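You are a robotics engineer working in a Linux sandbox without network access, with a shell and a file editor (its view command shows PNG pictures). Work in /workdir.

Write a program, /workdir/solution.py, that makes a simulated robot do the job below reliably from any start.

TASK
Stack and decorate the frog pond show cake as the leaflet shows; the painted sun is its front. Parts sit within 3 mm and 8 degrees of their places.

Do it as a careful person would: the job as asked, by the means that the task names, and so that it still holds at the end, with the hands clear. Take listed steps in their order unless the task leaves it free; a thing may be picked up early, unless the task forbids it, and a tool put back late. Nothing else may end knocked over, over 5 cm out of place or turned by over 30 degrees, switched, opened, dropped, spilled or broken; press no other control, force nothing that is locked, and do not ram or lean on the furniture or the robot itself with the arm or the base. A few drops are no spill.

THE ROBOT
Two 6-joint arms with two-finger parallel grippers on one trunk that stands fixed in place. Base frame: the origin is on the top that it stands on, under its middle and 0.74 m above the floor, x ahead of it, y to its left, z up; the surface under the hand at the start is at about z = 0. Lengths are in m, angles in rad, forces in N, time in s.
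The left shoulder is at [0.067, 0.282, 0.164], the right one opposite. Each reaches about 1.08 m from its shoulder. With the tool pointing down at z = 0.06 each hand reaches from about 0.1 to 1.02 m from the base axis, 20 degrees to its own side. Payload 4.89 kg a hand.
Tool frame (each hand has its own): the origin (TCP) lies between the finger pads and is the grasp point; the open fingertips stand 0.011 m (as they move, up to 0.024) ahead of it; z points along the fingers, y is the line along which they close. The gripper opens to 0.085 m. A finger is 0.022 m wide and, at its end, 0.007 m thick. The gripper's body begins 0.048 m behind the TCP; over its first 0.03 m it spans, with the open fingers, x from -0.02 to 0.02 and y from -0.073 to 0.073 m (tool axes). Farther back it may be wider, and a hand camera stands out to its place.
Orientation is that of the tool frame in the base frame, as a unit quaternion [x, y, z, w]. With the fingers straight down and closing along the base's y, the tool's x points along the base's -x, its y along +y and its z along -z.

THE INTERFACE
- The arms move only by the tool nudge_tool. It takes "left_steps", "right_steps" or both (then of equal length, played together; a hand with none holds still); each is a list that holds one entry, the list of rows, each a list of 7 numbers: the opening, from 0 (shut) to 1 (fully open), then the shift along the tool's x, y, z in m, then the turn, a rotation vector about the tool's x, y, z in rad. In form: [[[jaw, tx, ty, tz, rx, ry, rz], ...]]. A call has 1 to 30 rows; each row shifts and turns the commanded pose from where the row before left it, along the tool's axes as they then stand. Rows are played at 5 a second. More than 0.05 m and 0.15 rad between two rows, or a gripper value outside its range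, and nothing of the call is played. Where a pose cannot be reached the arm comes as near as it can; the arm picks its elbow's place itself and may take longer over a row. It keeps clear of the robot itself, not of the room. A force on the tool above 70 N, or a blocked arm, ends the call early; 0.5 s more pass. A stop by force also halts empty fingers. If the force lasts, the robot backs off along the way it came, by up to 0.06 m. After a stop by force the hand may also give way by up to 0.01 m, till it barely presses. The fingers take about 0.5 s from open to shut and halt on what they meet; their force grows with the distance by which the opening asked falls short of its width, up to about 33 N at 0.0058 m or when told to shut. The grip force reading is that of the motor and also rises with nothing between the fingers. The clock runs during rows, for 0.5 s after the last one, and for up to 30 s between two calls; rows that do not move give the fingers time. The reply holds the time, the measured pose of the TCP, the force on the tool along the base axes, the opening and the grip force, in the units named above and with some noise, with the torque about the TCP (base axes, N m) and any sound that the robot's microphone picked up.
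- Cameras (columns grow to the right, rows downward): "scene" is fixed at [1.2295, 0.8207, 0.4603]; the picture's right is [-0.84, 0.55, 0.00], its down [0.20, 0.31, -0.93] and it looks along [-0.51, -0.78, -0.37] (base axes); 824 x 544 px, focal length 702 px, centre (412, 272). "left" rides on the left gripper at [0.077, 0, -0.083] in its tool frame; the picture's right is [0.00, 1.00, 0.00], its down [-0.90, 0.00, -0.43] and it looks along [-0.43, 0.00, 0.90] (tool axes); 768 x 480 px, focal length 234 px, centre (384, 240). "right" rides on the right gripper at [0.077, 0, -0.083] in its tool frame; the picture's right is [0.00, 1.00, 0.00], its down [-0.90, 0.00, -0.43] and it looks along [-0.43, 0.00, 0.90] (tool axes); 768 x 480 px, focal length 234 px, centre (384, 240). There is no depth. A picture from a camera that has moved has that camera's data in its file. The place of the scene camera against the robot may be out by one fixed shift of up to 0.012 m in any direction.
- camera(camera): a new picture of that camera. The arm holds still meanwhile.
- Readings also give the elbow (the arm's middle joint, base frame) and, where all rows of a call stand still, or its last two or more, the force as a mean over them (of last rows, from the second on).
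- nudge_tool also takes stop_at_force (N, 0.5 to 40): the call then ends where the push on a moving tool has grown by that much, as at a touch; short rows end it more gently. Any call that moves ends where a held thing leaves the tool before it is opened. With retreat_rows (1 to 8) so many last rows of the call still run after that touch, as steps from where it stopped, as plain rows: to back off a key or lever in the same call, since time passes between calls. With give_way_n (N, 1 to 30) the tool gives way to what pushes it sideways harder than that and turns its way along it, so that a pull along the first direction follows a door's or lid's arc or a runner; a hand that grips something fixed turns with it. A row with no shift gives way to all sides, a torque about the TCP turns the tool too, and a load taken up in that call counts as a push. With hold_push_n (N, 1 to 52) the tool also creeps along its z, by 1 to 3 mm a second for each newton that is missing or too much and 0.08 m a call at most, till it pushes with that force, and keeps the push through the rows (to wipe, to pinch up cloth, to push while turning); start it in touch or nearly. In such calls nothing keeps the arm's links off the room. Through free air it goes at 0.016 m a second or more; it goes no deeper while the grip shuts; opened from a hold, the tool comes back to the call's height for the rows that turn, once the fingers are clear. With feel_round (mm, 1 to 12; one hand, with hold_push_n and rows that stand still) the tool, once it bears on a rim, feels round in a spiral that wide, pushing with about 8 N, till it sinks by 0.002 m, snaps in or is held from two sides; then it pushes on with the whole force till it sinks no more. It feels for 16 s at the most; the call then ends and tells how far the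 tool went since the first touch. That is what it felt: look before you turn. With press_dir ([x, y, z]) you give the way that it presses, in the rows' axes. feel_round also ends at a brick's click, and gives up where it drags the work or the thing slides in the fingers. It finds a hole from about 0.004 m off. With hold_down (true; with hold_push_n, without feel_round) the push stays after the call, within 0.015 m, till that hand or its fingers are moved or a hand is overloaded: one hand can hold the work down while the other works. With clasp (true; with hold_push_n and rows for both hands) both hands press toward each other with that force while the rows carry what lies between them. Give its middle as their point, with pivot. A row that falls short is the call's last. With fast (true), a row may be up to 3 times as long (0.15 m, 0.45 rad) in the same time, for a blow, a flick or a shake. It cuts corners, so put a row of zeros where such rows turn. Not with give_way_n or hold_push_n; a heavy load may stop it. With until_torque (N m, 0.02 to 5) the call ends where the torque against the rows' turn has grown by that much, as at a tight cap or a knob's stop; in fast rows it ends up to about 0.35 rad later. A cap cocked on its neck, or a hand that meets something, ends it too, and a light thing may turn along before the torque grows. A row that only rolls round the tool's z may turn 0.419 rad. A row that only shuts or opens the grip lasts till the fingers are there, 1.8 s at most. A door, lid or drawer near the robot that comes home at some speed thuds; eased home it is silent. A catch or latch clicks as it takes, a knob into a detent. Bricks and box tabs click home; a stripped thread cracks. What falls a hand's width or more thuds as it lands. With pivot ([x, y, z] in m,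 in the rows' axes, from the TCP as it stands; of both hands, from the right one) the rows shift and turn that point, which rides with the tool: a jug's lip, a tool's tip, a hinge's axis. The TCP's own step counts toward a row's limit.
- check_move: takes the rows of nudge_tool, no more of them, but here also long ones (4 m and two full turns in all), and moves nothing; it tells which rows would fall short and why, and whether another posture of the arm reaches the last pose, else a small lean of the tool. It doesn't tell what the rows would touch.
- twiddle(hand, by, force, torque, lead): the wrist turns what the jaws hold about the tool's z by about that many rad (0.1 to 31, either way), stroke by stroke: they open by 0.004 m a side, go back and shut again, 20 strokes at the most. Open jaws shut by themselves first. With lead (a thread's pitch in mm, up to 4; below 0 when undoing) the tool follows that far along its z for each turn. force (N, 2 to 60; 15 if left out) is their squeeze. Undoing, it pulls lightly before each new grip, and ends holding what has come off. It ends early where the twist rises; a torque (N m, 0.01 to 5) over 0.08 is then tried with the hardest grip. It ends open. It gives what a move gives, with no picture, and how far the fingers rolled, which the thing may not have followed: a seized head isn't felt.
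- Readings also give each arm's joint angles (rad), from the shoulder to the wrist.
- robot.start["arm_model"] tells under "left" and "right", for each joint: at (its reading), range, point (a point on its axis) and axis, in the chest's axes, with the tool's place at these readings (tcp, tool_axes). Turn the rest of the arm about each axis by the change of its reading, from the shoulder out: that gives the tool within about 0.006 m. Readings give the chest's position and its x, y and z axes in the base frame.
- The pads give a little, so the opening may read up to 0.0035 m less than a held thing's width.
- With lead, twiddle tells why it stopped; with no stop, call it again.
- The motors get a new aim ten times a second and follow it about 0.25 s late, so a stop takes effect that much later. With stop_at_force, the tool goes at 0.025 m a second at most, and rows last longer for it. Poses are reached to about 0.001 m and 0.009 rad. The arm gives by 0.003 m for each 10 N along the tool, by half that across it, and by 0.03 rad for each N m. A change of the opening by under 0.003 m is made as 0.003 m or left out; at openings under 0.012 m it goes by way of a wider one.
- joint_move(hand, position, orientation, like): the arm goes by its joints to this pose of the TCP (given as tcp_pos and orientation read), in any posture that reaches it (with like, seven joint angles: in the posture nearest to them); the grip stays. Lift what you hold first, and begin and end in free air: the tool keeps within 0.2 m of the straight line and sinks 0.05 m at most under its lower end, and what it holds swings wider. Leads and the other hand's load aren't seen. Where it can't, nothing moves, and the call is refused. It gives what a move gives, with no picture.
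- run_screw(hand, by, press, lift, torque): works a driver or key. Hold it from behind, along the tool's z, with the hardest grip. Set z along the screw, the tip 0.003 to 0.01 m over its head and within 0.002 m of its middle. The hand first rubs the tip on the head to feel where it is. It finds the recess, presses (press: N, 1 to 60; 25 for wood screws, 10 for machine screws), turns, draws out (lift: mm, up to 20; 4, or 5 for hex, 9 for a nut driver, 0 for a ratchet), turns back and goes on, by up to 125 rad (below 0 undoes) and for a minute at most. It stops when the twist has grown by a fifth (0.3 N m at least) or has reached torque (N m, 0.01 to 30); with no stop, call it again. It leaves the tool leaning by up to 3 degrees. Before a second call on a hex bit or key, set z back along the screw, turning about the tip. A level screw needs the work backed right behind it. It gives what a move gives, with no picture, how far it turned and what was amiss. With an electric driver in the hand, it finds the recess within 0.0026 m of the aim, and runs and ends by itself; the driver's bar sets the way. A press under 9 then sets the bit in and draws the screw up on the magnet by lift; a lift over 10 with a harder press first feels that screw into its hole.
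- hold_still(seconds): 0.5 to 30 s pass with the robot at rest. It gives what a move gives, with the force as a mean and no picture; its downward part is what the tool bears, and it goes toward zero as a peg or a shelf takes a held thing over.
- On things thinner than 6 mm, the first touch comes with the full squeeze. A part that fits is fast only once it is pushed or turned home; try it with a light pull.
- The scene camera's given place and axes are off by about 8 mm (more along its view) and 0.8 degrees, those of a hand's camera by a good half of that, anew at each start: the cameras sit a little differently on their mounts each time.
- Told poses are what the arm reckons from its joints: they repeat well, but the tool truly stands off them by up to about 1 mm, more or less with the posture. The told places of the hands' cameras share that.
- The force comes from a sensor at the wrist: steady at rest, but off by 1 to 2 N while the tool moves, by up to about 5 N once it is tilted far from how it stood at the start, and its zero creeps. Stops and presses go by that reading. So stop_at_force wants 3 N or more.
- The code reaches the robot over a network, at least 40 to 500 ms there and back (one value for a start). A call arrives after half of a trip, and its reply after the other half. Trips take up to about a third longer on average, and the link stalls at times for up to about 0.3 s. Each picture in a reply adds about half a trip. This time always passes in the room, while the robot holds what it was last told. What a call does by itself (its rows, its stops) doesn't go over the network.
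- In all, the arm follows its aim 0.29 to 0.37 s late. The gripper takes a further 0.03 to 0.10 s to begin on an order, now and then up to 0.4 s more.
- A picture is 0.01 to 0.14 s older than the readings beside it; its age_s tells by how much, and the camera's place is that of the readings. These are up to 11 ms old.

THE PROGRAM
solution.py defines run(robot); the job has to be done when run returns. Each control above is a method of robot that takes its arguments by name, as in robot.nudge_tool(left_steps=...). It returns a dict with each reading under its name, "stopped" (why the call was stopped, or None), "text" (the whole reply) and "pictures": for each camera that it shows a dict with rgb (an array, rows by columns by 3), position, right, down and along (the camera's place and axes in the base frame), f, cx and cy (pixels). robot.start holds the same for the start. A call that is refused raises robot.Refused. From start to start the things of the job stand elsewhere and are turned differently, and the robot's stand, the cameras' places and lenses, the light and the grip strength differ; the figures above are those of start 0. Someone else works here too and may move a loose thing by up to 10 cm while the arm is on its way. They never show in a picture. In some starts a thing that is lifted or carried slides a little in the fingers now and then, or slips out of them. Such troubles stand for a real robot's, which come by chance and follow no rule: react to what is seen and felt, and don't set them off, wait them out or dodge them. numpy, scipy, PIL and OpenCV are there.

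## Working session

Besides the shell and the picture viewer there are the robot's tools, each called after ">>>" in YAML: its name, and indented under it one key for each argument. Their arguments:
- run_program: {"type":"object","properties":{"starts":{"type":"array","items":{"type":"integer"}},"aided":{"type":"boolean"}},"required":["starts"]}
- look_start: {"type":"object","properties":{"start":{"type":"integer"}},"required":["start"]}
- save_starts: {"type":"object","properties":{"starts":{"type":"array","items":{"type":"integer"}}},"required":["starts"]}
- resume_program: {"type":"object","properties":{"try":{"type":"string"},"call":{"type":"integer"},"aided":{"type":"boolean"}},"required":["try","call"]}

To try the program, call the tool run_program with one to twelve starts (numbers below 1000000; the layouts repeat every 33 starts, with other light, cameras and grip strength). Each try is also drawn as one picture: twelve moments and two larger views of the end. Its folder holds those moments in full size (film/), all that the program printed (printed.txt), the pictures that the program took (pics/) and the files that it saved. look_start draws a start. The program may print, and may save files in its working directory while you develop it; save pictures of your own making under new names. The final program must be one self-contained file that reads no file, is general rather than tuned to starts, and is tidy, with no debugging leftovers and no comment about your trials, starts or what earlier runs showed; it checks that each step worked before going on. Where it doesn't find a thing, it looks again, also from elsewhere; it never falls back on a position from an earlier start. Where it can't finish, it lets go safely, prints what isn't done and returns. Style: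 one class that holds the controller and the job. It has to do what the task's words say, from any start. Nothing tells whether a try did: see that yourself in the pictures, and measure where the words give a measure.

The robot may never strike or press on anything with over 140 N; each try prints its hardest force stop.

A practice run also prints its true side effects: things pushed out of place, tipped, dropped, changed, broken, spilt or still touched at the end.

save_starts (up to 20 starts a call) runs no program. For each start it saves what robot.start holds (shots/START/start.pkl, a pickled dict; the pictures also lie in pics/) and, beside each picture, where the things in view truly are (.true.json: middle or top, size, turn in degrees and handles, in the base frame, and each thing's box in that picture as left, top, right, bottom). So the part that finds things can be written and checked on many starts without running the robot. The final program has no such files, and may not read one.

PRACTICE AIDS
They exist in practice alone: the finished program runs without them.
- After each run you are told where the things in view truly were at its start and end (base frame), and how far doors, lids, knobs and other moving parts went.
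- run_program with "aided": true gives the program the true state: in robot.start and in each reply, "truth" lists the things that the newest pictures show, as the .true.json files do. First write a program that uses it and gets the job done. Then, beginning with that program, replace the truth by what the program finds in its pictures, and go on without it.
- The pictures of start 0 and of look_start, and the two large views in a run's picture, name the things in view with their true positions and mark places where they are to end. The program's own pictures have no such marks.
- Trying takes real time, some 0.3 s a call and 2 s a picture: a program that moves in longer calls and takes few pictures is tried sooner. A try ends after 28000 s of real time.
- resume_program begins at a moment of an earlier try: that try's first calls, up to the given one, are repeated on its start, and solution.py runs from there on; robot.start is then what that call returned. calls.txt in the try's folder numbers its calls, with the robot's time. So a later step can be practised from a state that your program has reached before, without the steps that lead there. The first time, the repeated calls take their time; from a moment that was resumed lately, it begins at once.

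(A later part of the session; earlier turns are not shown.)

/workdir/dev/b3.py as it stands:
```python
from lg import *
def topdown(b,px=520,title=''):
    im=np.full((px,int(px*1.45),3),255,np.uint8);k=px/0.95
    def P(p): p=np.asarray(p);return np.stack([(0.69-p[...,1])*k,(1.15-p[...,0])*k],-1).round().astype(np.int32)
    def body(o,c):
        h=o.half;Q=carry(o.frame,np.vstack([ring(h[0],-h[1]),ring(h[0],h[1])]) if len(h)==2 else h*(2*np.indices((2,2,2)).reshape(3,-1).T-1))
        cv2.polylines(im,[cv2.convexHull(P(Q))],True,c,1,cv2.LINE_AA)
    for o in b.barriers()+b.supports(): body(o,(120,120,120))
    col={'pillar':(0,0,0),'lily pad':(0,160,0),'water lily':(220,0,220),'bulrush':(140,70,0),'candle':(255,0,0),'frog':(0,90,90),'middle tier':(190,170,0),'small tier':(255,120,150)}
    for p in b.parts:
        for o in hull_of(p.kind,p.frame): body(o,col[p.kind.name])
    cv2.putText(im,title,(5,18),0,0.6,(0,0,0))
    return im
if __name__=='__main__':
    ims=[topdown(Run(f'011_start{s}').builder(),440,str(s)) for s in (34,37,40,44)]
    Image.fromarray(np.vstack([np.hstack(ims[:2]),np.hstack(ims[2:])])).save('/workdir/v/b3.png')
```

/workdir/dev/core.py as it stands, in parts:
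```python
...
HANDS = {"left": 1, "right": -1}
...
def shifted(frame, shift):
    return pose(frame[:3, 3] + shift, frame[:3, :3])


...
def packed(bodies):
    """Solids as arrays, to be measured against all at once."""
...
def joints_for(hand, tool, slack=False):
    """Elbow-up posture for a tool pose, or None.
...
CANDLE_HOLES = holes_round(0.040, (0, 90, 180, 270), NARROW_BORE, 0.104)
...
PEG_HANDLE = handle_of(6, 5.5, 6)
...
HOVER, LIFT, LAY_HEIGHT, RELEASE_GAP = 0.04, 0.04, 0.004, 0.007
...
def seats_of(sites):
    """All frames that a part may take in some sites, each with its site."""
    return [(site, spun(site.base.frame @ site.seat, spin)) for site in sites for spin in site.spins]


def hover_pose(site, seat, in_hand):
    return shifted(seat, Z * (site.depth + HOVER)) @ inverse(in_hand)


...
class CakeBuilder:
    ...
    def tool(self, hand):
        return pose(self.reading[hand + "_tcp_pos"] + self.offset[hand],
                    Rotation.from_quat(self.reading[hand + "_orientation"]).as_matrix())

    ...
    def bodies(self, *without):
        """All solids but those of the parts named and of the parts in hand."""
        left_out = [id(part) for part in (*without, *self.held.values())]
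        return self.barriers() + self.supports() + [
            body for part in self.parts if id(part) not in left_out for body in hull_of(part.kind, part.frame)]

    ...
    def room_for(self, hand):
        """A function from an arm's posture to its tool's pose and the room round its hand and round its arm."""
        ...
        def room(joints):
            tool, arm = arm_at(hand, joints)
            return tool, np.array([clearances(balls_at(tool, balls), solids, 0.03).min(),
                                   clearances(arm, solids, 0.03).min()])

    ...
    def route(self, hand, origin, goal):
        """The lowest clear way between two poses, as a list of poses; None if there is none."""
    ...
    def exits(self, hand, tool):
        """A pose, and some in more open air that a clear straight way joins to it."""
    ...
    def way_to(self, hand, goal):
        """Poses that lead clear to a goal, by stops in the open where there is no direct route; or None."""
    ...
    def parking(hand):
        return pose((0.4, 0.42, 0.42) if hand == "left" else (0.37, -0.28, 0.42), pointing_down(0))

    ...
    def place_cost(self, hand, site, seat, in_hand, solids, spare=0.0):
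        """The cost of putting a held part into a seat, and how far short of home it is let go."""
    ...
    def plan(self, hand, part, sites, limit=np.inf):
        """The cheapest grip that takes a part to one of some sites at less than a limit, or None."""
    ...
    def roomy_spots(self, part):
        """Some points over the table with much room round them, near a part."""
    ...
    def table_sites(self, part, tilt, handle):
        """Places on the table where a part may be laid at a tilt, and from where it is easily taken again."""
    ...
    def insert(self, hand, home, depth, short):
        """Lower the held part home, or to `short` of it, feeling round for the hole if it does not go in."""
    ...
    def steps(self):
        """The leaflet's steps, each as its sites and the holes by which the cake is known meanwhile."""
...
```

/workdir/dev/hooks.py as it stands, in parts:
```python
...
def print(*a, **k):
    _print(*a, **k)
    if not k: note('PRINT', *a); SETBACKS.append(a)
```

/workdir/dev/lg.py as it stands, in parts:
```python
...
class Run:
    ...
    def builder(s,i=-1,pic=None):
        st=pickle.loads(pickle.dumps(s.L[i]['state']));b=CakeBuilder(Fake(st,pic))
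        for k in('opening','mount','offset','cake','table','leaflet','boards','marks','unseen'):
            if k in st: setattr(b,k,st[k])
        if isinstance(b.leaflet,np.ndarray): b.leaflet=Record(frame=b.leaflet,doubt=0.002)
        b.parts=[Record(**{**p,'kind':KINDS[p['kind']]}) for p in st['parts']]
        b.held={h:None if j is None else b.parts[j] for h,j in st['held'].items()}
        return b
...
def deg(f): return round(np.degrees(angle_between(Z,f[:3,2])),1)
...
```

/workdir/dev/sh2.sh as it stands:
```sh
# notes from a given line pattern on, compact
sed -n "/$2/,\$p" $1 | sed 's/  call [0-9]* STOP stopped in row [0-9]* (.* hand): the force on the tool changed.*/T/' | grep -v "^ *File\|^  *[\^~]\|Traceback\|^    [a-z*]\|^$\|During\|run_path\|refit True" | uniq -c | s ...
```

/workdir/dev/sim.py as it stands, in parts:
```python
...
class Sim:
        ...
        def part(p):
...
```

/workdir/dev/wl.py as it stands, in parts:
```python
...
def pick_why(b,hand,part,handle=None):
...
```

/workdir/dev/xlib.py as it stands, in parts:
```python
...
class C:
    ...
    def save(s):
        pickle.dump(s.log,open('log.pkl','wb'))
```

>>> run_program:
  starts: [46,47,48,49,50,51]

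```text
start 46: the program ran to its end; ended at 914 s after 401 calls; force stops 0; side effects: none; picture: runs/015_start46/film.png
truly, at the start (base frame, m): show cake base middle [0.758, 0.033, 0.041], turned 87.0 degrees; middle cake tier middle [0.726, -0.327, 0.047], turned 125.0 degrees; small cake tier middle [0.92, -0.33, 0.023], turned -87.0 degrees; cake candle middle [0.876, -0.187, 0.043], turned 90.0 degrees; cake candle middle [0.876, -0.133, 0.043], turned 90.0 degrees; cake candle middle [0.822, -0.187, 0.043], turned 90.0 degrees; cake candle middle [0.822, -0.133, 0.043], turned 90.0 degrees; cake pillar middle [0.967, -0.191, 0.034], turned -65.0 degrees; cake pillar middle [0.561, -0.157, 0.034], turned -6.0 degrees; cake pillar middle [0.928, -0.141, 0.034], turned 176.0 degrees; cake pillar middle [0.649, -0.185, 0.034], turned 131.0 degrees; sugar lily pad middle [0.948, 0.158, 0.014], turned 136.0 degrees; sugar lily pad middle [0.764, 0.177, 0.014], turned 151.0 degrees; sugar lily pad middle [0.641, 0.3, 0.014], turned 47.0 degrees; sugar water lily middle [0.981, 0.347, 0.018], turned 73.0 degrees; sugar water lily middle [0.786, 0.304, 0.025], turned -35.0 degrees
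truly, at the end (base frame, m): show cake base middle [0.758, 0.033, 0.041], turned 87.0 degrees; middle cake tier middle [0.726, -0.327, 0.047], turned 125.0 degrees; small cake tier middle [0.92, -0.33, 0.023], turned -87.0 degrees; cake candle middle [0.876, -0.187, 0.043], turned 90.0 degrees; cake candle middle [0.876, -0.133, 0.043], turned 90.0 degrees; cake candle middle [0.822, -0.187, 0.043], turned 90.0 degrees; cake candle middle [0.822, -0.133, 0.043], turned 90.0 degrees; cake pillar middle [0.784, 0.004, 0.098], turned -67.0 degrees; cake pillar middle [0.731, 0.063, 0.098], turned 24.0 degrees; cake pillar middle [0.787, 0.059, 0.098], turned 175.0 degrees; cake pillar middle [0.728, 0.007, 0.098], turned 128.0 degrees; sugar lily pad middle [0.948, 0.158, 0.014], turned 136.0 degrees; sugar lily pad middle [0.638, 0.18, 0.014], turned -128.0 degrees; sugar lily pad middle [0.641, 0.3, 0.014], turned 47.0 degrees; sugar water lily middle [0.981, 0.347, 0.018], turned 73.0 degrees; sugar water lily middle [0.786, 0.304, 0.025], turned -35.0 degrees
setback: the left hand was stopped: stopped in row 4 (left hand): the held thing left the tool; the commanded pose is now the measured one
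giving up: the lily pad can not be placed
not done: 1 x middle tier
not done: 1 x small tier
not done: 3 x bulrush
not done: 4 x candle
not done: 3 x water lily
not done: 3 x lily pad
not done: 1 x frog

start 47: the program ran to its end; ended at 1161 s after 607 calls; force stops 0; side effects: show candle3 is still touched; picture: runs/015_start47/film.png
truly, at the start (base frame, m): show cake base middle [0.755, 0.052, 0.041], turned 97.0 degrees; middle cake tier middle [0.745, -0.407, 0.047], turned -155.0 degrees; small cake tier middle [0.941, -0.388, 0.023], turned 116.0 degrees; cake candle middle [0.876, -0.187, 0.043], turned 90.0 degrees; cake candle middle [0.876, -0.133, 0.043], turned 90.0 degrees; cake candle middle [0.822, -0.187, 0.043], turned 90.0 degrees; cake candle middle [0.822, -0.133, 0.043], turned 90.0 degrees; cake pillar middle [0.95, -0.072, 0.034], turned 105.0 degrees; cake pillar middle [0.936, 0.069, 0.034], turned -93.0 degrees; cake pillar middle [0.944, -0.17, 0.034], turned -73.0 degrees; cake pillar middle [0.637, -0.13, 0.034], turned -177.0 degrees; sugar lily pad middle [0.984, 0.314, 0.014], turned 24.0 degrees; sugar lily pad middle [0.76, 0.418, 0.009], turned 68.0 degrees; sugar lily pad middle [0.933, 0.128, 0.014], turned 84.0 degrees; sugar water lily middle [0.872, 0.46, 0.018], turned -60.0 degrees; sugar water lily middle [0.943, 0.485, 0.018], turned -10.0 degrees
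truly, at the end (base frame, m): show cake base middle [0.755, 0.052, 0.041], turned 97.0 degrees; middle cake tier middle [0.755, 0.053, 0.171], turned -83.0 degrees; small cake tier middle [0.755, 0.053, 0.209], turned 121.0 degrees; cake candle middle [0.876, -0.187, 0.043], turned 89.0 degrees; cake candle middle [0.876, -0.133, 0.043], turned 90.0 degrees; cake candle middle [0.821, -0.187, 0.082], turned 91.0 degrees; cake candle middle [0.822, -0.133, 0.043], turned 90.0 degrees; cake pillar middle [0.779, 0.083, 0.098], turned 113.0 degrees; cake pillar middle [0.723, 0.077, 0.098], turned -85.0 degrees; cake pillar middle [0.786, 0.028, 0.098], turned -65.0 degrees; cake pillar middle [0.73, 0.021, 0.098], turned 176.0 degrees; sugar lily pad middle [0.745, 0.129, 0.078], turned -44.0 degrees; sugar lily pad middle [0.825, 0.085, 0.078], turned 10.0 degrees; sugar lily pad middle [0.807, -0.004, 0.078], turned 48.0 degrees; sugar water lily middle [0.792, 0.119, 0.082], turned -38.0 degrees; sugar water lily middle [0.765, -0.025, 0.082], turned -18.0 degrees
setback: the middle tier is not where it was
setback: the small tier is not where it was
setback: the candle can not be placed with this grip
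setback: the candle can not be placed with this grip
setback: the candle can not be placed with this grip
setback: the candle can not be placed with this grip
setback: the candle can not be placed with this grip
setback: the candle can not be placed with this grip
setback: the candle can not be placed with this grip
setback: the candle can not be placed with this grip
setback: the candle can not be placed with this grip
setback: the candle can not be placed with this grip
^^^^^^^^^^^^^^^^^^^^^^^^^^^^^^^^^^^^^^^^^^^^^^^^^^
  File "solution.py", line 2058, in f
    if s.b.reading['time'] > 2100 or len(SETBACKS) > 11: raise RuntimeError('practice cap')
                                                         ^^^^^^^^^^^^^^^^^^^^^^^^^^^^^^^^^^
RuntimeError: practice cap

start 48: the program ran to its end; ended at 999 s after 500 calls; force stops 0; side effects: none; picture: runs/015_start48/film.png
truly, at the start (base frame, m): show cake base middle [0.78, 0.053, 0.041], turned 89.0 degrees; middle cake tier middle [0.659, -0.411, 0.047], turned 11.0 degrees; small cake tier middle [0.924, -0.349, 0.023], turned -12.0 degrees; cake candle middle [0.861, -0.24, 0.043], turned 86.0 degrees; cake candle middle [0.865, -0.187, 0.043], turned 86.0 degrees; cake candle middle [0.808, -0.237, 0.043], turned 86.0 degrees; cake candle middle [0.811, -0.183, 0.043], turned 86.0 degrees; cake pillar middle [0.952, -0.249, 0.034], turned -25.0 degrees; cake pillar middle [0.545, -0.226, 0.034], turned -17.0 degrees; cake pillar middle [0.757, -0.113, 0.034], turned 120.0 degrees; cake pillar middle [0.938, 0.02, 0.034], turned 49.0 degrees; sugar lily pad middle [0.941, 0.458, 0.014], turned -57.0 degrees; sugar lily pad middle [0.886, 0.366, 0.021], turned -67.0 degrees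; sugar lily pad middle [0.527, 0.29, 0.014], turned 27.0 degrees; sugar water lily middle [0.955, 0.194, 0.018], turned 16.0 degrees; sugar water lily middle [0.947, 0.273, 0.018], turned -169.0 degrees
truly, at the end (base frame, m): show cake base middle [0.78, 0.053, 0.041], turned 89.0 degrees; middle cake tier middle [0.779, 0.053, 0.171], turned 88.0 degrees; small cake tier middle [0.779, 0.053, 0.209], turned 16.0 degrees; cake candle middle [0.861, -0.24, 0.043], turned 86.0 degrees; cake candle middle [0.865, -0.187, 0.043], turned 86.0 degrees; cake candle middle [0.808, -0.237, 0.043], turned 86.0 degrees; cake candle middle [0.811, -0.183, 0.043], turned 86.0 degrees; cake pillar middle [0.807, 0.025, 0.098], turned -26.0 degrees; cake pillar middle [0.751, 0.026, 0.098], turned -17.0 degrees; cake pillar middle [0.753, 0.082, 0.098], turned 102.0 degrees; cake pillar middle [0.808, 0.081, 0.098], turned 49.0 degrees; sugar lily pad middle [0.782, 0.131, 0.078], turned -28.0 degrees; sugar lily pad middle [0.854, 0.076, 0.078], turned -84.0 degrees; sugar lily pad middle [0.825, -0.009, 0.078], turned 40.0 degrees; sugar water lily middle [0.779, -0.024, 0.082], turned -1.0 degrees; sugar water lily middle [0.827, 0.115, 0.082], turned 112.0 degrees
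setback: the lily pad is not where it was
setback: the left hand was stopped: stopped in row 3 (left hand): the arm was blocked (forearm on something outside); the commanded pose is now the measured one
setback: the left hand was stopped: stopped in row 1 (left hand): the arm was blocked (forearm on something outside); the commanded pose is now the measured one
setback: the left hand was stopped: stopped in row 1 (left hand): the arm was blocked (forearm on something outside); the commanded pose is now the measured one
setback: the left hand was stopped: stopped in row 1 (left hand): the arm was blocked (forearm on something outside); the commanded pose is now the measured one
setback: the left hand was stopped: stopped in row 2 (left hand): the arm was blocked (forearm on something outside); the commanded pose is now the measured one
setback: the left hand was stopped: stopped in row 3 (left hand): the arm was blocked (forearm on something outside); the commanded pose is now the measured one
setback: the left hand was stopped: stopped in row 1 (left hand): the arm was blocked (forearm on something outside); the commanded pose is now the measured one
setback: the left hand was stopped: stopped in row 2 (left hand): the arm was blocked (forearm on something outside); the commanded pose is now the measured one
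setback: the left hand was stopped: stopped in row 28 (left hand): the arm was blocked (forearm on something outside); the commanded pose is now the measured one
setback: the left hand was stopped: stopped in row 1 (left hand): the arm was blocked (forearm on something outside); the commanded pose is now the measured one
giving up: the frog can not be placed
^^^^^^^^^^^^^^^^^^^^^^^^^^^^^^^^^^^^^^^^^^^^^^^^^^
  File "solution.py", line 2058, in f
    if s.b.reading['time'] > 2100 or len(SETBACKS) > 11: raise RuntimeError('practice cap')
                                                         ^^^^^^^^^^^^^^^^^^^^^^^^^^^^^^^^^^
RuntimeError: practice cap

start 49: the program ran to its end; ended at 1720 s after 1126 calls; force stops 0; side effects: show frog1 is still touched; picture: runs/015_start49/film.png
truly, at the start (base frame, m): show cake base middle [0.735, 0.055, 0.041], turned 90.0 degrees; middle cake tier middle [0.678, -0.304, 0.047], turned 68.0 degrees; small cake tier middle [0.89, -0.32, 0.023], turned 44.0 degrees; cake candle middle [0.905, -0.178, 0.043], turned 91.0 degrees; cake candle middle [0.904, -0.124, 0.043], turned 91.0 degrees; cake candle middle [0.851, -0.179, 0.043], turned 91.0 degrees; cake candle middle [0.85, -0.125, 0.043], turned 91.0 degrees; cake pillar middle [0.837, -0.263, 0.01], turned -166.0 degrees; cake pillar middle [0.733, -0.422, 0.034], turned 128.0 degrees; cake pillar middle [0.616, -0.159, 0.034], turned 25.0 degrees; cake pillar middle [0.585, -0.066, 0.034], turned -104.0 degrees; sugar lily pad middle [0.904, -0.003, 0.014], turned -108.0 degrees; sugar lily pad middle [0.607, 0.429, 0.009], turned -38.0 degrees; sugar lily pad middle [0.928, 0.12, 0.014], turned 81.0 degrees; sugar water lily middle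 [0.579, 0.053, 0.018], turned 54.0 degrees; sugar water lily middle [0.886, 0.212, 0.018], turned 171.0 degrees
truly, at the end (base frame, m): show cake base middle [0.735, 0.055, 0.041], turned 90.0 degrees; middle cake tier middle [0.678, -0.304, 0.047], turned 68.0 degrees; small cake tier middle [0.89, -0.32, 0.023], turned 44.0 degrees; cake candle middle [0.905, -0.178, 0.043], turned 91.0 degrees; cake candle middle [0.904, -0.124, 0.043], turned 91.0 degrees; cake candle middle [0.851, -0.179, 0.043], turned 91.0 degrees; cake candle middle [0.85, -0.125, 0.043], turned 91.0 degrees; cake pillar middle [0.707, 0.027, 0.098], turned 30.0 degrees; cake pillar middle [0.764, 0.027, 0.098], turned -171.0 degrees; cake pillar middle [0.707, 0.082, 0.098], turned 24.0 degrees; cake pillar middle [0.763, 0.083, 0.098], turned -104.0 degrees; sugar lily pad middle [0.781, -0.008, 0.078], turned -64.0 degrees; sugar lily pad middle [0.607, 0.429, 0.009], turned -38.0 degrees; sugar lily pad middle [0.809, 0.079, 0.078], turned 98.0 degrees; sugar water lily middle [0.579, 0.053, 0.018], turned 54.0 degrees; sugar water lily middle [0.886, 0.212, 0.018], turned 171.0 degrees
setback: the part bears too early
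setback: the part bears too early
setback: the part bears too early
setback: the hole was not found
setback: the hole was not found
setback: the hole was not found
setback: the hole was not found
setback: the hole was not found
setback: the hole was not found
setback: the hole was not found
setback: the hole was not found
setback: the hole was not found
^^^^^^^^^^^^^^^^^^^^^^^^^^^^^^^^^^^^^^^^^^^^^^^^^^
  File "solution.py", line 2058, in f
    if s.b.reading['time'] > 2100 or len(SETBACKS) > 11: raise RuntimeError('practice cap')
                                                         ^^^^^^^^^^^^^^^^^^^^^^^^^^^^^^^^^^
RuntimeError: practice cap

start 50: the program ran to its end; ended at 980 s after 473 calls; force stops 0; side effects: show candle2 is still touched; picture: runs/015_start50/film.png
truly, at the start (base frame, m): show cake base middle [0.839, 0.051, 0.041], turned 2.0 degrees; middle cake tier middle [0.675, -0.358, 0.047], turned -86.0 degrees; small cake tier middle [0.942, -0.317, 0.023], turned 96.0 degrees; cake candle middle [0.804, -0.175, 0.043], turned 100.0 degrees; cake candle middle [0.795, -0.122, 0.043], turned 100.0 degrees; cake candle middle [0.751, -0.184, 0.043], turned 100.0 degrees; cake candle middle [0.742, -0.131, 0.043], turned 100.0 degrees; cake pillar middle [0.879, -0.404, 0.034], turned -38.0 degrees; cake pillar middle [0.571, -0.266, 0.034], turned -119.0 degrees; cake pillar middle [0.95, -0.155, 0.034], turned -141.0 degrees; cake pillar middle [0.778, -0.329, 0.034], turned -51.0 degrees; sugar lily pad middle [0.632, 0.422, 0.014], turned -45.0 degrees; sugar lily pad middle [0.818, 0.474, 0.014], turned -47.0 degrees; sugar lily pad middle [0.974, 0.274, 0.014], turned 98.0 degrees; sugar water lily middle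 [0.589, 0.283, 0.018], turned -77.0 degrees; sugar water lily middle [0.962, 0.211, 0.018], turned 41.0 degrees
truly, at the end (base frame, m): show cake base middle [0.839, 0.051, 0.041], turned 2.0 degrees; middle cake tier middle [0.839, 0.052, 0.171], turned 2.0 degrees; small cake tier middle [0.838, 0.052, 0.209], turned 98.0 degrees; cake candle middle [0.805, -0.172, 0.043], turned 100.0 degrees; cake candle middle [0.794, -0.119, 0.084], turned 97.0 degrees; cake candle middle [0.752, -0.182, 0.043], turned 100.0 degrees; cake candle middle [0.742, -0.129, 0.043], turned 100.0 degrees; cake pillar middle [0.812, 0.022, 0.098], turned -21.0 degrees; cake pillar middle [0.868, 0.024, 0.098], turned -116.0 degrees; cake pillar middle [0.866, 0.08, 0.098], turned -139.0 degrees; cake pillar middle [0.81, 0.078, 0.098], turned -51.0 degrees; sugar lily pad middle [0.865, -0.022, 0.078], turned -163.0 degrees; sugar lily pad middle [0.915, 0.054, 0.078], turned -105.0 degrees; sugar lily pad middle [0.778, 0.003, 0.078], turned 100.0 degrees; sugar water lily middle [0.817, -0.023, 0.082], turned 162.0 degrees; sugar water lily middle [0.762, 0.047, 0.082], turned -2.0 degrees
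setback: the candle can not be placed with this grip
setback: the candle can not be placed with this grip
setback: the candle can not be placed with this grip
setback: the candle can not be placed with this grip
setback: the candle can not be placed with this grip
setback: the candle can not be placed with this grip
setback: the candle can not be placed with this grip
setback: the candle can not be placed with this grip
setback: the candle can not be placed with this grip
setback: the candle can not be placed with this grip
setback: the candle can not be placed with this grip
setback: the candle can not be placed with this grip
^^^^^^^^^^^^^^^^^^^^^^^^^^^^^^^^^^^^^^^^^^^^^^^^^^
  File "solution.py", line 2058, in f
    if s.b.reading['time'] > 2100 or len(SETBACKS) > 11: raise RuntimeError('practice cap')
                                                         ^^^^^^^^^^^^^^^^^^^^^^^^^^^^^^^^^^
RuntimeError: practice cap

start 51: the program ran to its end; ended at 926 s after 502 calls; force stops 0; side effects: none; picture: runs/015_start51/film.png
truly, at the start (base frame, m): show cake base middle [0.785, 0.055, 0.041], turned 90.0 degrees; middle cake tier middle [0.637, -0.34, 0.047], turned -128.0 degrees; small cake tier middle [0.91, -0.274, 0.023], turned 91.0 degrees; cake candle middle [0.842, -0.193, 0.043], turned 91.0 degrees; cake candle middle [0.841, -0.139, 0.043], turned 91.0 degrees; cake candle middle [0.788, -0.194, 0.043], turned 91.0 degrees; cake candle middle [0.787, -0.14, 0.043], turned 91.0 degrees; cake pillar middle [0.94, -0.068, 0.034], turned -82.0 degrees; cake pillar middle [0.63, -0.025, 0.034], turned -15.0 degrees; cake pillar middle [0.628, 0.049, 0.034], turned -18.0 degrees; cake pillar middle [0.944, -0.211, 0.034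], turned 157.0 degrees; sugar lily pad middle [0.632, 0.114, 0.014], turned 4.0 degrees; sugar lily pad middle [0.96, 0.377, 0.014], turned 85.0 degrees; sugar lily pad middle [0.92, 0.492, 0.014], turned 27.0 degrees; sugar water lily middle [0.881, 0.17, 0.018], turned 88.0 degrees; sugar water lily middle [0.999, 0.243, 0.018], turned -143.0 degrees
truly, at the end (base frame, m): show cake base middle [0.785, 0.055, 0.041], turned 90.0 degrees; middle cake tier middle [0.784, 0.056, 0.171], turned -90.0 degrees; small cake tier middle [0.784, 0.055, 0.209], turned 91.0 degrees; cake candle middle [0.743, 0.056, 0.204], turned 46.0 degrees; cake candle middle [0.823, 0.056, 0.204], turned 45.0 degrees; cake candle middle [0.784, 0.096, 0.204], turned -14.0 degrees; cake pillar middle [0.812, 0.083, 0.098], turned -83.0 degrees; cake pillar middle [0.756, 0.027, 0.098], turned -15.0 degrees; cake pillar middle [0.756, 0.083, 0.098], turned -18.0 degrees; cake pillar middle [0.812, 0.027, 0.098], turned 157.0 degrees; sugar lily pad middle [0.858, 0.078, 0.078], turned 4.0 degrees; sugar lily pad middle [0.831, -0.007, 0.078], turned 10.0 degrees; sugar lily pad middle [0.785, 0.132, 0.078], turned -3.0 degrees; sugar water lily middle [0.785, -0.023, 0.082], turned -90.0 degrees; sugar water lily middle [0.831, 0.117, 0.082], turned 156.0 degrees; sugar water lily middle [0.858, 0.031, 0.082], turned -130.0 degrees
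```

```bash
cd /workdir/runs; ls 015_start46; sh ../dev/sh2.sh 015_start46/notes.txt "CHOOSE.*lily pad" 60
```

```text
calls.txt
film
film.png
log.pkl
notes.txt
pics
printed.txt
solution.py
CHOOSE left lily pad [763.4 177.7  29.3] 179.3 cost 18.41 TABLE cpu 37
PICK 127-139 pic36 left lily pad [763.5 177.5  28. ] 180.0 sc 0.86 lean 150 spin 90 gap 5.6 Fz -1.2
  aim True [0. 0. 0.]
CHOOSE left lily pad [638.2 179.7  28.2] 179.6 cost 18.55 TABLE cpu 47
PICK 145-154 pic39 left lily pad [638.1 180.7  28. ] 180.0 sc 0.86 lean 165 spin 90 gap 6.0 Fz -0.8
  aim True [0. 0. 0.]
CHOOSE left lily pad [638.2 179.9  29. ] 179.7 cost 18.57 TABLE cpu 57
  call 169 STOP stopped in row 4 (left hand): the held thing left the tool; the commanded pose is now the measured one
PRINT setback: the left hand was stopped: stopped in row 4 (left hand): the held thing left the tool; the commanded pose is now the measured
FORGET 170 pic42 lily pad [637.4 180.8  67.7] 0.86
SEARCH 174 pic44 missing [] t 372
CHOOSE left lily pad [637.7 180.2  28.3] 178.5 cost 18.54 TABLE cpu 68
PICK 174-185 pic46 left lily pad [638.2 180.6  28. ] 180.0 sc 0.86 lean 165 spin 90 gap 6.0 Fz -0.5
  aim True [0. 0. 0.]
CHOOSE left lily pad [637.9 180.   28.3] 179.6 cost 18.58 TABLE cpu 77
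PICK 191-202 pic49 left lily pad [637.6 180.5  28. ] 180.0 sc 0.86 lean 165 spin 90 gap 6.0 Fz -1.0
  aim True [0. 0. 0.]
CHOOSE left lily pad [638.  180.   28.4] 179.7 cost 18.55 TABLE cpu 87
PICK 208-219 pic52 left lily pad [637.8 180.3  28. ] 180.0 sc 0.86 lean 165 spin 90 gap 6.0 Fz -1.5
  aim True [0. 0. 0.]
CHOOSE left lily pad [638.3 180.8  28.5] 179.9 cost 18.56 TABLE cpu 96
PICK 225-236 pic55 left lily pad [638.  181.2  28. ] 180.0 sc 0.85 lean 165 spin 90 gap 6.0 Fz -1.3
  aim True [0. 0. 0.]
CHOOSE left lily pad [638.2 180.   28.3] 179.7 cost 18.56 TABLE cpu 104
PICK 242-250 pic58 left lily pad [638.1 180.   28. ] 180.0 sc 0.86 lean 165 spin 90 gap 6.0 Fz -0.8
  aim True [0. 0. 0.]
CHOOSE left lily pad [637.6 179.9  28.3] 179.9 cost 18.55 TABLE cpu 113
PICK 256-264 pic61 left lily pad [637.7 180.5  28. ] 180.0 sc 0.86 lean 165 spin 90 gap 6.0 Fz -0.4
  aim True [0. 0. 0.]
CHOOSE left lily pad [638.5 180.3  29. ] 179.7 cost 18.55 TABLE cpu 123
PICK 270-281 pic64 left lily pad [638.2 180.5  28. ] 180.0 sc 0.86 lean 165 spin 90 gap 6.0 Fz -0.3
  aim True [0. 0. 0.]
CHOOSE left lily pad [638.2 179.3  28.6] 179.8 cost 18.56 TABLE cpu 132
PICK 287-298 pic67 left lily pad [638.  179.3  28. ] 180.0 sc 0.85 lean 165 spin 90 gap 6.0 Fz -0.5
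  aim True [0. 0. 0.]
CHOOSE left lily pad [636.9 180.4  28.1] 179.9 cost 18.54 TABLE cpu 142
PICK 304-312 pic70 left lily pad [637.  180.7  28. ] 180.0 sc 0.86 lean 165 spin 90 gap 6.0 Fz -0.6
  aim True [0. 0. 0.]
CHOOSE left lily pad [638.2 180.   28.3] 179.6 cost 18.56 TABLE cpu 153
PICK 318-329 pic73 left lily pad [637.9 180.7  28. ] 180.0 sc 0.85 lean 165 spin 90 gap 6.0 Fz -0.4
  aim True [0. 0. 0.]
CHOOSE left lily pad [638.6 180.   28. ] 179.7 cost 18.57 TABLE cpu 163
PICK 335-343 pic76 left lily pad [638.2 180.5  28. ] 180.0 sc 0.86 lean 165 spin 90 gap 6.0 Fz -0.8
  aim True [0. 0. 0.]
CHOOSE left lily pad [637.7 179.5  28.9] 179.7 cost 18.58 TABLE cpu 174
PICK 351-362 pic79 left lily pad [637.5 180.2  28. ] 180.0 sc 0.86 lean 165 spin 90 gap 6.0 Fz -0.2
  aim True [0. 0. 0.]
CHOOSE left lily pad [638.  180.   28.2] 179.5 cost 18.55 TABLE cpu 185
PICK 368-376 pic82 left lily pad [637.8 180.4  28. ] 180.0 sc 0.86 lean 165 spin 90 gap 6.0 Fz -0.7
  aim True [0. 0. 0.]
CHOOSE left lily pad [638.3 180.6  28.2] 179.9 cost 18.56 TABLE cpu 195
PICK 382-393 pic85 left lily pad [638.4 180.9  28. ] 180.0 sc 0.86 lean 165 spin 90 gap 6.0 Fz -0.7
  aim True [0. 0. 0.]
PRINT giving up: the lily pad can not be placed
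PRINT not done: 1 x middle tier
PRINT not done: 1 x small tier
PRINT not done: 3 x bulrush
PRINT not done: 4 x candle
PRINT not done: 3 x water lily
PRINT not done: 3 x lily pad
```

```bash
cd /workdir/runs; sh ../dev/sh2.sh 015_start47/notes.txt "CHOOSE.*candle" 22; echo; sh ../dev/sh2.sh 015_start50/notes.txt "CHOOSE.*candle" 14;  echo; sh ../dev/sh2.sh 015_start51/notes.txt "CHOOSE.*candle" 34; cat ../dev/lg.py
```

```text
CHOOSE right candle [ 876.6 -186.6   12.2] 0.4 cost 1.61 cake cpu 84
PICK 523-532 pic101 right candle [ 876.7 -187.2   11.4] 0.0 sc 0.69 lean 15 spin 90 gap 10.1 Fz 0.1
      3 PRINT setback: the candle can not be placed with this grip
  grip pic102 [-0.2 -0.   0.9] [-0.  0. -0.] sc 0.65
  aim True [-0.4  0.4  0.1]
  in [-0.2 -0.6 -1.1] F [-2.2 -0.7  6.4] calls 7
  conf True pic103 0.67 [0. 0. 0.] BOARD t 1029
CHOOSE right candle [ 822.6 -186.5   12.1] 0.7 cost 1.57 cake cpu 102
PICK 547-557 pic105 right candle [ 822.9 -186.7   11.5] 0.0 sc 0.69 lean 15 spin 90 gap 10.1 Fz 0.8
      3 PRINT setback: the candle can not be placed with this grip
  grip pic106 [-0.8 -0.   3. ] [-0. -0. -0.] sc 0.6
  aim True [ 0.1 -0.   0.1]
  in [ 0.4  0.3 -3. ] F [-1.9 -0.   4. ] calls 7
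  conf True pic107 0.7 [0. 0. 0.] BOARD t 1086
CHOOSE right candle [ 822.2 -186.3   11.6] 0.0 cost 1.46 cake cpu 117
PICK 572-583 pic109 right candle [ 822.5 -186.3   11.6] 0.0 sc 0.71 lean 15 spin 90 gap 10.1 Fz 0.3
      3 PRINT setback: the candle can not be placed with this grip
  grip pic110 [-0.  0.  0.] [0. 0. 0.] sc 0.6
  aim True [ 0.2 -0.3  0. ]
  in [ 0.3 -0.1  0.3] F [-1.7  0.2  5.2] calls 6
  conf True pic111 0.68 [-0.  0.  0.] BOARD t 1142
CHOOSE right candle [ 822.4 -186.6   11.6] 0.0 cost 1.46 cake cpu 133

CHOOSE left candle [ 794.6 -119.3   12.3] 3.6 cost 5.32 cake cpu 78
PICK 392-401 pic85 left candle [ 794.2 -121.    12.2] 0.0 sc 0.61 lean 15 spin 90 gap 10.0 Fz 0.3
      3 PRINT setback: the candle can not be placed with this grip
  grip pic86 [0.1 0.3 0.5] [-0.  0.  0.] sc 0.6
  aim True [-0.   0.1 -0.3]
  in [-0.3  0.2 -0.1] F [0.3 0.6 3.2] calls 6
  conf True pic87 0.58 [ 0. -0.  0.] BOARD t 801
CHOOSE left candle [ 794.3 -120.7   11.9] 0.0 cost 6.2 cake cpu 112
PICK 415-423 pic89 left candle [ 794.5 -120.4   11.9] 0.0 sc 0.61 lean 15 spin 90 gap 10.0 Fz 0.3
      3 PRINT setback: the candle can not be placed with this grip
  grip pic90 [0.2 0.3 0.7] [-0.1  0.   0. ] sc 0.59
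  aim True [-0.   0.6 -0.1]
  in [ 0.3 -0.1 -0.6] F [-0.1  0.4  3.1] calls 6
  conf True pic91 0.6 [-0.  0.  0.] BOARD t 866

CHOOSE right candle [ 840.2 -139.6   12. ] 0.3 cost 4.7 cake cpu 81
PICK 398-408 pic87 right candle [ 840.6 -139.7   11.6] 0.0 sc 0.69 lean 20 spin 90 gap 10.0 Fz -0.4
  grip pic88 [-0.2  0.1 -0.4] [-0.  0.  0.] sc 0.65
  aim True [-0.3  0.2 -0. ]
  in [-0.6  0.  -0.2] F [-0.1 -0.5  1.8] calls 6
  conf True pic91 0.75 [ 0.  0. -0.] cake t 771
CHOOSE left candle [ 785.7 -140.2   12.4] 0.8 cost 3.99 cake cpu 96
PICK 423-434 pic93 left candle [ 786.  -140.8   11.6] 0.0 sc 0.69 lean 10 spin 90 gap 10.0 Fz -0.2
  grip pic94 [-0.2 -0.2 -1.2] [ 0.  0. -0.] sc 0.64
  aim True [-0.6  0.   0. ]
2T;  grip pic95 [-0.2  0.  -0.8] [-0.  0.  0.] sc 0.66
  in [1.4 1.9 0.6] F [-2.   0.6  5.1] calls 17
  conf True pic96 0.62 [-0. -0. -0.] cake t 841
CHOOSE right candle [ 787.2 -194.2   11.6] 1.1 cost 0.88 cake cpu 101
PICK 456-466 pic98 right candle [ 787.  -195.1   11.6] 0.0 sc 0.72 lean 5 spin 90 gap 10.0 Fz 0.5
  grip pic99 [ 0.  -0.2 -0. ] [ 0. -0.  0.] sc 0.66
  aim True [ 0.5 -0.1 -0. ]
T;  in [-0.1 -0.1 -0.3] F [-0.7 -0.7  8.1] calls 7
  conf True pic100 0.78 [ 0.  0. -0.] cake t 880
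CHOOSE right candle [ 841.  -193.3   12.1] 0.7 cost 0.48 cake cpu 104
PICK 478-489 pic102 right candle [ 841.2 -194.2   11.6] 0.0 sc 0.71 lean 5 spin 90 gap 10.0 Fz -0.4
  grip pic103 [ 0.  -0.   0.1] [ 0.  0. -0.] sc 0.7
  aim True [0.2 0.6 0. ]
  in [-0.1  0.2 -0.6] F [-0.  -0.5  2.4] calls 6
  conf True pic104 0.64 [-0. -0. -0.] cake t 920
cpu 106 sim 925.9 calls 502 pics 106
from core import *
import core,pickle,glob,json,os,sys,time
from PIL import Image
from vu import sheet
np.set_printoptions(precision=4,suppress=True,linewidth=200)
KINDS={k.name:k for k,_ in STOCK}
class Fake:
    def __init__(s,st,pic): s.start=st['reading'];s.pic=pic
    def camera(s,camera): return {'pictures':{camera:s.pic}}
class Run:
    def __init__(s,name):
        s.dir=sorted(glob.glob(f'/workdir/runs/{name}'))[-1];s.L=pickle.load(open(s.dir+'/log.pkl','rb'))
        s.files=sorted((f for f in glob.glob(s.dir+'/pics/*.png') if not os.path.basename(f).startswith('000_')),key=lambda f:int(os.path.basename(f).split('_')[0]))
    def builder(s,i=-1,pic=None):
        st=pickle.loads(pickle.dumps(s.L[i]['state']));b=CakeBuilder(Fake(st,pic))
        for k in('opening','mount','offset','cake','table','leaflet','boards','marks','unseen'):
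            if k in st: setattr(b,k,st[k])
        if isinstance(b.leaflet,np.ndarray): b.leaflet=Record(frame=b.leaflet,doubt=0.002)
        b.parts=[Record(**{**p,'kind':KINDS[p['kind']]}) for p in st['parts']]
        b.held={h:None if j is None else b.parts[j] for h,j in st['held'].items()}
        return b
    def rgb(s,i): return np.array(Image.open(s.files[i]).convert('RGB'))
    def view(s,i):
        e=s.L[i];pic=dict(e['pic'],rgb=s.rgb(i));b=s.builder(i,pic);f=s.L[-1]['state'];b.mount,b.offset=f['mount'],f['offset']
        v=b.look(e['hand']) if e['hand']!='scene' else view_of(pic);v.rgb=pic['rgb'];v.hand=e['hand']
        if e['hand']!='scene': v.tool=b.tool(e['hand'])
        return v
def outline(v,parts=(),bodies=(),k=2):
    im=cv2.resize(v.rgb,None,fx=k,fy=k,interpolation=cv2.INTER_CUBIC)
    def poly(P,c):
        if ((P-v.frame[:3,3])@v.frame[:3,2]).min()<0.02: return
        px=(project(v,P)+.5)*k-.5;cv2.polylines(im,[cv2.convexHull((np.clip(px,-3000,3000)*8).astype(np.int32))],True,c,1,cv2.LINE_AA,3)
    for p in parts:
        for sh in p.kind.shapes: poly(carry(p.frame,sh[0]),(0,0,255))
    for b in bodies:
        h=b.half;poly(carry(b.frame,np.vstack([ring(h[0],-h[1]),ring(h[0],h[1])]) if len(h)==2 else h*(2*np.indices((2,2,2)).reshape(3,-1).T-1)),(255,0,0))
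    return im
def crop(v,pt,size=0.05,parts=(),px=300):
    c=project(v,pt);r=size*v.f/np.linalg.norm(pt-v.frame[:3,3]);k=px/(2*r)
    w=Record(frame=v.frame,f=v.f*k,centre=(v.centre-c)*k+px/2)
    w.rgb=cv2.warpAffine(v.rgb,np.array([[k,0,px/2-k*c[0]],[0,k,px/2-k*c[1]]]),(px,px),flags=cv2.INTER_CUBIC)
    return outline(w,parts,k=1)
def deg(f): return round(np.degrees(angle_between(Z,f[:3,2])),1)
def tri(obs):
    A=np.zeros((3,3));b=np.zeros(3)
    for v,px in obs:
        d=sight(v,np.array(px,float));M=np.eye(3)-np.outer(d,d);A+=M;b+=M@v.frame[:3,3]
    return np.linalg.solve(A,b)
def panel(v,p,bodies,floor=-1,px=192):
    m=carry(p.frame,p.kind.middle);w=window_on(v,m,p.kind.radius+8*MM,p.kind.colours,bodies)
    warp=lens(v)@v.frame[:3,:3].T@w.frame[:3,:3]@np.linalg.inv(lens(w))
    rgb=cv2.warpPerspective(v.rgb,warp,(192,192),flags=cv2.INTER_CUBIC|cv2.WARP_INVERSE_MAP);rgb=(255*(rgb/255.)**0.7).astype(np.uint8)
    def c(a): a=np.dstack([a,np.zeros((WINDOW,WINDOW,3))])[...,:3];return cv2.resize((a*200).astype(np.uint8)+(50*(1-w.counts.min(2)))[...,None].astype(np.uint8),(192,192),interpolation=cv2.INTER_LINEAR)
    return cv2.resize(np.vstack([rgb,c(w.seen),c(drawn(w,p.kind,p.frame,floor))]),(px,3*px))
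def truth(start):
    T=[]
    for f in glob.glob(f'/workdir/shots/{start%33}/pics/*.true.json'):
        for t in json.load(open(f))['things']:
            if not any(t['name']==u['name'] and t['centre']==u['centre'] for u in T): T.append(t)
    return T
def picks(r):
    """(pic index of last pick view, hand, kind) from the notes"""
    import re
    return [(int(m[1]),m[2],m[3].strip()) for m in re.finditer(r'PICK \S+ pic(\d+) (\w+) ([a-z ]+)\[',open(r.dir+'/notes.txt').read())]
```

```bash
cd /workdir/dev; cat > c1.py <<'E'
from wl import *
for name,i in(('015_start47',102),('015_start50',86)):
    r=Run(name);b=r.builder(i);hand=r.L[i]['hand'];part=b.held[hand]
    b0=r.builder(i-1); p0=min(b0.parts,key=lambda p:np.linalg.norm(p.frame[:3,3]-part.frame[:3,3]))
    sites=b.steps()[7][0];b0.marks=CANDLE_HOLES
    pl=b0.plan(hand,p0,b0.steps()[7][0]);t=shifted(pl.tool,Z*LIFT)
    b.reading[hand+'_tcp_pos']=t[:3,3]-b.offset[hand];b.reading[hand+'_orientation']=Rotation.from_matrix(t[:3,:3]).as_quat()
    S=packed(b.bodies())
    opts=sorted(((b.place_cost(hand,s,seat,part.in_hand,S),n,s,seat) for n,(s,seat) in enumerate(seats_of(sites))),key=lambda o:o[0])
    print(name,hand,pl.cost,(part.in_hand-pl.in_hand)[:3,3]*1e3,[(np.round(o[0],2),o[1]) for o in opts[:8]])
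    for c,n,s,seat in opts[:4]:
        if c[0]==np.inf: continue
        g=hover_pose(s,seat,part.in_hand);j=joints_for(hand,g);room=b.room_for(hand)
        print('  ',n,g[:3,3],j,room(j)[1],'way',bool(b.way_to(hand,g)),'exits',len(list(b.exits(hand,g))),len(list(b.exits(hand,b.tool(hand)))))
        print('   here',b.tool(hand)[:3,3],joints_for(hand,b.tool(hand),True),room(joints_for(hand,b.tool(hand),True))[1], bool(b.route(hand,b.tool(hand),b.parking(hand))),bool(b.route(hand,b.parking(hand),g)))
E
python c1.py
```

```text
015_start47 right 1.5382697477689038 [ 0.2767  0.     -0.0067] [(array([0.83, 0.  ]), 6), (array([1.65, 0.  ]), 5), (array([inf,  0.]), 0), (array([inf,  0.]), 1), (array([inf,  0.]), 2), (array([inf,  0.]), 3), (array([inf,  0.]), 4), (array([inf,  0.]), 7)]
   6 [0.7996 0.059  0.2913] [ 0.4445  0.8952  0.4945 -0.2493 -0.0807 -2.8351] [0.0092 0.03  ] way False exits 1 3
   here [ 0.8746 -0.183   0.1166] [0.0573 1.0297 0.5938 0.1199 0.2333 1.0905] [0.0271 0.03  ] True False
   5 [0.7995 0.0579 0.2913] [ 0.4612  0.9426  0.3976 -0.2183 -0.1456 -2.5625] [0.0093 0.03  ] way False exits 1 3
   here [ 0.8746 -0.183   0.1166] [0.0573 1.0297 0.5938 0.1199 0.2333 1.0905] [0.0271 0.03  ] True False
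015_start50 left 6.205000460737752 [ 0.294   0.     -0.0403] [(array([1.25, 0.  ]), 23), (array([2.13, 0.01]), 22), (array([inf,  0.]), 0), (array([inf,  0.]), 1), (array([inf,  0.]), 2), (array([inf,  0.]), 3), (array([inf,  0.]), 4), (array([inf,  0.]), 5)]
   23 [0.8822 0.0536 0.2911] [-0.2735  0.9736  0.3497 -0.2615  0.0136 -0.0506] [0.0092 0.03  ] way False exits 1 3
   here [ 0.7983 -0.1224  0.1173] [-0.5032  1.0248  0.6966 -0.2546  0.0615 -0.2317] [0.027 0.03 ] True False
   22 [0.8818 0.0524 0.2911] [-0.2553  0.9663  0.3623 -0.2553 -0.0584  0.2201] [0.0092 0.03  ] way False exits 1 3
   here [ 0.7983 -0.1224  0.1173] [-0.5032  1.0248  0.6966 -0.2546  0.0615 -0.2317] [0.027 0.03 ] True False
```

```bash
cd /workdir/runs; sh ../dev/sh2.sh 015_start48/notes.txt "CHOOSE.*frog" 16; echo; sh ../dev/sh2.sh 015_start49/notes.txt "CHOOSE.*lily pad" 50
```

```text
CHOOSE left frog [626.7 244.9  20.1] 96.0 cost 14.5 TABLE cpu 89
PICK 412-426 pic101 left frog [624.9 243.1  20.7] 98.6 sc 0.89 lean 120 spin -81 gap 34.4 Fz -1.2
  aim True [0. 0. 0.]
CHOOSE left frog [653.  480.3  15.3] 74.4 cost 4.43 BOARD cpu 95
  call 438 STOP stopped in row 3 (left hand): the arm was blocked (forearm on something outside); the commanded pose is now the measured one
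PRINT setback: the left hand was stopped: stopped in row 3 (left hand): the arm was blocked (forearm on something outside); the commanded po
CHOOSE left frog [650.5 478.7  20.3] 95.6 cost 7.44 BOARD cpu 98
  call 445 STOP stopped in row 1 (left hand): the arm was blocked (forearm on something outside); the commanded pose is now the measured one
PRINT setback: the left hand was stopped: stopped in row 1 (left hand): the arm was blocked (forearm on something outside); the commanded po
CHOOSE left frog [650.4 478.6  20.9] 96.6 cost 9.86 BOARD cpu 101
  call 452 STOP stopped in row 1 (left hand): the arm was blocked (forearm on something outside); the commanded pose is now the measured one
PRINT setback: the left hand was stopped: stopped in row 1 (left hand): the arm was blocked (forearm on something outside); the commanded po
CHOOSE left frog [650.4 478.6  21.3] 96.7 cost 11.88 BOARD cpu 104
  call 459 STOP stopped in row 1 (left hand): the arm was blocked (forearm on something outside); the commanded pose is now the measured one
PRINT setback: the left hand was stopped: stopped in row 1 (left hand): the arm was blocked (forearm on something outside); the commanded po
CHOOSE left frog [650.3 478.8  21. ] 96.6 cost 13.86 BOARD cpu 108

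CHOOSE left lily pad [915.8 461.5   5.9] 41.4 cost 1.62 cake cpu 30
PICK 134-147 pic37 left lily pad [900.3 453.6   0. ] 0.0 sc 0.72 lean 0 spin 90 gap 33.6 Fz 0.1
  grip pic38 [ 0.   0.9 -2.6] [-0.1  0.  -0. ] sc 0.82
  aim True [ 0.3  0.5 -0. ]
T;PRINT setback: the part bears too early
  grip pic39 [-0.   0.2 -0.3] [-0.1  0.   0. ] sc 0.8
  aim True [ 0.  -0.2 -0.1]
T;PRINT setback: the part bears too early
  grip pic40 [ 0.   0.3 -0.8] [ 0. -0. -0.] sc 0.8
  aim True [0.3 0.2 0.2]
T;PRINT setback: the part bears too early
  grip pic41 [-0.  -1.1  4. ] [0.1 0.  0. ] sc 0.78
  aim True [ 0.3  0.3 -0.2]
19T;PRINT setback: the hole was not found
FORGET 273 pic41 lily pad [900.  453.8   0.4] 0.78
SEARCH 277 pic43 missing [] t 484
CHOOSE right lily pad [904.5  -1.7  -0.2] 2.2 cost 1.67 cake cpu 41
PICK 277-288 pic45 right lily pad [904.8  -3.    0. ] 0.0 sc 0.89 lean 15 spin 90 gap 30.4 Fz 0.6
  grip pic46 [ 0.1 -0.6  0.4] [ 0.1  0.  -0. ] sc 0.94
  aim True [-0.5 -0.3  0.1]
  in [ 0.3 -0.   2.9] F [ 0.4 -1.5  1. ] calls 6
  conf True pic47 0.95 [-0.  0.  0.] cake t 526
CHOOSE left lily pad [929.1 120.7   0.8] 4.1 cost 1.78 cake cpu 44
PICK 299-308 pic49 left lily pad [927.7 120.8   0. ] 0.0 sc 0.92 lean 15 spin 90 gap 30.4 Fz 0.2
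  grip pic50 [-0.2  0.3 -0.7] [-0. -0.  0.] sc 0.94
  aim True [-0.4  0.3 -0.2]
  in [-0.1 -0.2  3.4] F [-0.4 -1.4  1.2] calls 6
  conf True pic52 0.94 [0. 0. 0.] cake t 568
CHOOSE left lily pad [898.9 455.1   3.7] 3.0 cost 1.53 cake cpu 48
PICK 321-334 pic55 left lily pad [900.2 453.7   0. ] 0.0 sc 0.73 lean 0 spin 90 gap 32.6 Fz 0.8
  grip pic56 [-0.  -1.6  1.3] [-0. -0. -0.] sc 0.76
  aim True [ 0.5 -0.7  0. ]
T;PRINT setback: the hole was not found
  grip pic57 [ 0.   1.6 -2.5] [-0.2  0.   0. ] sc 0.77
  aim True [-0.3 -0.3  0.1]
19T;PRINT setback: the hole was not found
  grip pic58 [ 0.  -1.4  2.1] [ 0.2 -0.  -0. ] sc 0.75
  aim True [0.2 0.4 0.1]
T;PRINT setback: the hole was not found
  grip pic59 [ 0.   0.4 -0.6] [-0.1  0.   0. ] sc 0.74
  aim True [ 0.8 -0.6 -0.1]
16T;PRINT setback: the hole was not found
FORGET 729 pic59 lily pad [900.2 453.1   0.2] 0.74
SEARCH 733 pic61 missing [] t 1166
CHOOSE left lily pad [897.8 454.4   4.5] 3.9 cost 1.56 cake cpu 58
PICK 733-743 pic64 left lily pad [900.3 454.2   0. ] 0.0 sc 0.72 lean 0 spin 90 gap 33.9 Fz 0.1
  grip pic65 [ 0.  -1.4  0.2] [-0.1 -0.   0. ] sc 0.77
  aim True [ 0.1 -0.1  0.1]
7T;PRINT setback: the hole was not found
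  grip pic66 [-0.  -0.3 -0.3] [ 0. -0. -0.] sc 0.78
```

```bash
cd /workdir/dev; cat > c2.py <<'E'
from wl import *
from b3 import topdown
r=Run('015_start46');b=r.builder(39)
p=min(b.parts,key=lambda p:np.linalg.norm(p.frame[:2,3]-(0.638,0.18)))
print(list(b.roomy_spots(p)))
for tilt in (70,90):
    S=b.table_sites(p,tilt,PEG_HANDLE);print(tilt,len(S),[round(s.price,1) for s in S[:10]])
    for h in HANDS:
        t=time.process_time();pl=b.plan(h,p,S) if S else None;print(h,pl and (pl.cost,180-deg(pl.in_hand)),time.process_time()-t)
pick_why(b,'left',p,PEG_HANDLE)
r2=Run('015_start48');b2=r2.builder(-1)
ims=[topdown(b,500,'46'),topdown(b2,500,'48')]
Image.fromarray(np.hstack(ims)).save('/workdir/v/a.png')
E
python c2.py; grep -n "^43[5-9]\|^44[0-6]" ../runs/015_start48/calls.txt | cut -c1-250; python - <<'E'
import sys; sys.path.insert(0,'/workdir/dev')
from lg import *
r=Run('015_start48')
for e in r.L[102:108]:
    s=e['state']['reading'];print(e['n'],s['left_tcp_pos'],s['left_joint angles'])
s=r.L[-1]['state']['reading'];print(s['left_tcp_pos'],s['left_joint angles'],s['left_orientation'])
E
```

```text
[array([0.8779, 0.48  , 0.02  ]), array([ 0.6079, -0.24  ,  0.02  ]), array([ 0.6079, -0.12  ,  0.02  ]), array([0.6379, 0.18  , 0.02  ]), array([ 0.6079, -0.39  ,  0.02  ])]
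70 25 [np.float64(0.3), np.float64(0.3), np.float64(0.3), np.float64(0.3), np.float64(0.3), np.float64(0.3), np.float64(0.3), np.float64(0.3), np.float64(0.3), np.float64(0.3)]
left None 0.40910502999999987
right None 0.38754021000000005
90 25 [np.float64(0.3), np.float64(0.3), np.float64(0.3), np.float64(0.3), np.float64(0.3), np.float64(0.3), np.float64(0.3), np.float64(0.3), np.float64(0.3), np.float64(0.3)]
left (np.float64(7.820052071806891), np.float64(135.0)) 0.14868495999999998
right None 0.4369604199999997
left pick ok: {-135: (9, (np.float64(0.9), -6, 0.3, 0)), 135: (9, (np.float64(0.6), -6, 0.3, 180)), -150: (60, (np.float64(0.3), 6, 0.3, 0)), 150: (89, (np.float64(0.3), -6, 0.3, 0)), -165: (139, (np.float64(0.2), -6, 0.3, 0)), 165: (159, (np.float64(0.0), -6, 0.3, 90)), -180: (198, (np.float64(0.0), -6, 0.3, 60))}
   bad [('hand0 body1@[0.49 0.18 0.13]', 321), ('ik0', 261), ('hand0 body6@[0.76 0.03 0.04]', 234), ('arm0 body1@[0.49 0.18 0.13]', 204), ('hand0 body25@[0.72 0.24 0.08]', 95)]
435:435 837.0 s nudge_tool
436:436 837.1 s camera
437:437 839.2 s nudge_tool
438:438 841.5 s nudge_tool
439:439 842.9 s nudge_tool
440:440 848.9 s nudge_tool
441:441 849.1 s camera
442:442 853.9 s nudge_tool
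443:443 854.0 s camera
444:444 856.1 s nudge_tool
445:445 857.9 s nudge_tool
446:446 859.4 s nudge_tool
428 [0.6462, 0.4785, 0.0749] [-0.227, 0.81, 0.0, 1.133, 1.185, 1.815, -0.112]
434 [0.6369, 0.5011, 0.1403] [-0.37, 0.293, 0.0, 1.78, 2.077, 1.574, 0.84]
436 [0.5829, 0.4899, 0.0581] [-0.66, 0.431, 0.0, 2.508, 3.557, 1.0, -0.646]
441 [0.6343, 0.5039, 0.1365] [-0.379, 0.293, 0.0, 1.789, 2.082, 1.569, 0.833]
443 [0.5815, 0.4914, 0.0541] [-0.681, 0.476, 0.0, 2.52, 3.639, 0.962, -0.658]
448 [0.6349, 0.5037, 0.1369] [-0.377, 0.293, 0.0, 1.789, 2.086, 1.571, 0.836]
[0.5825, 0.4904, 0.0679] [-0.689, 0.469, 0.0, 2.531, 3.684, 0.932, -0.639] [0.082, 0.897, -0.037, 0.433]
```

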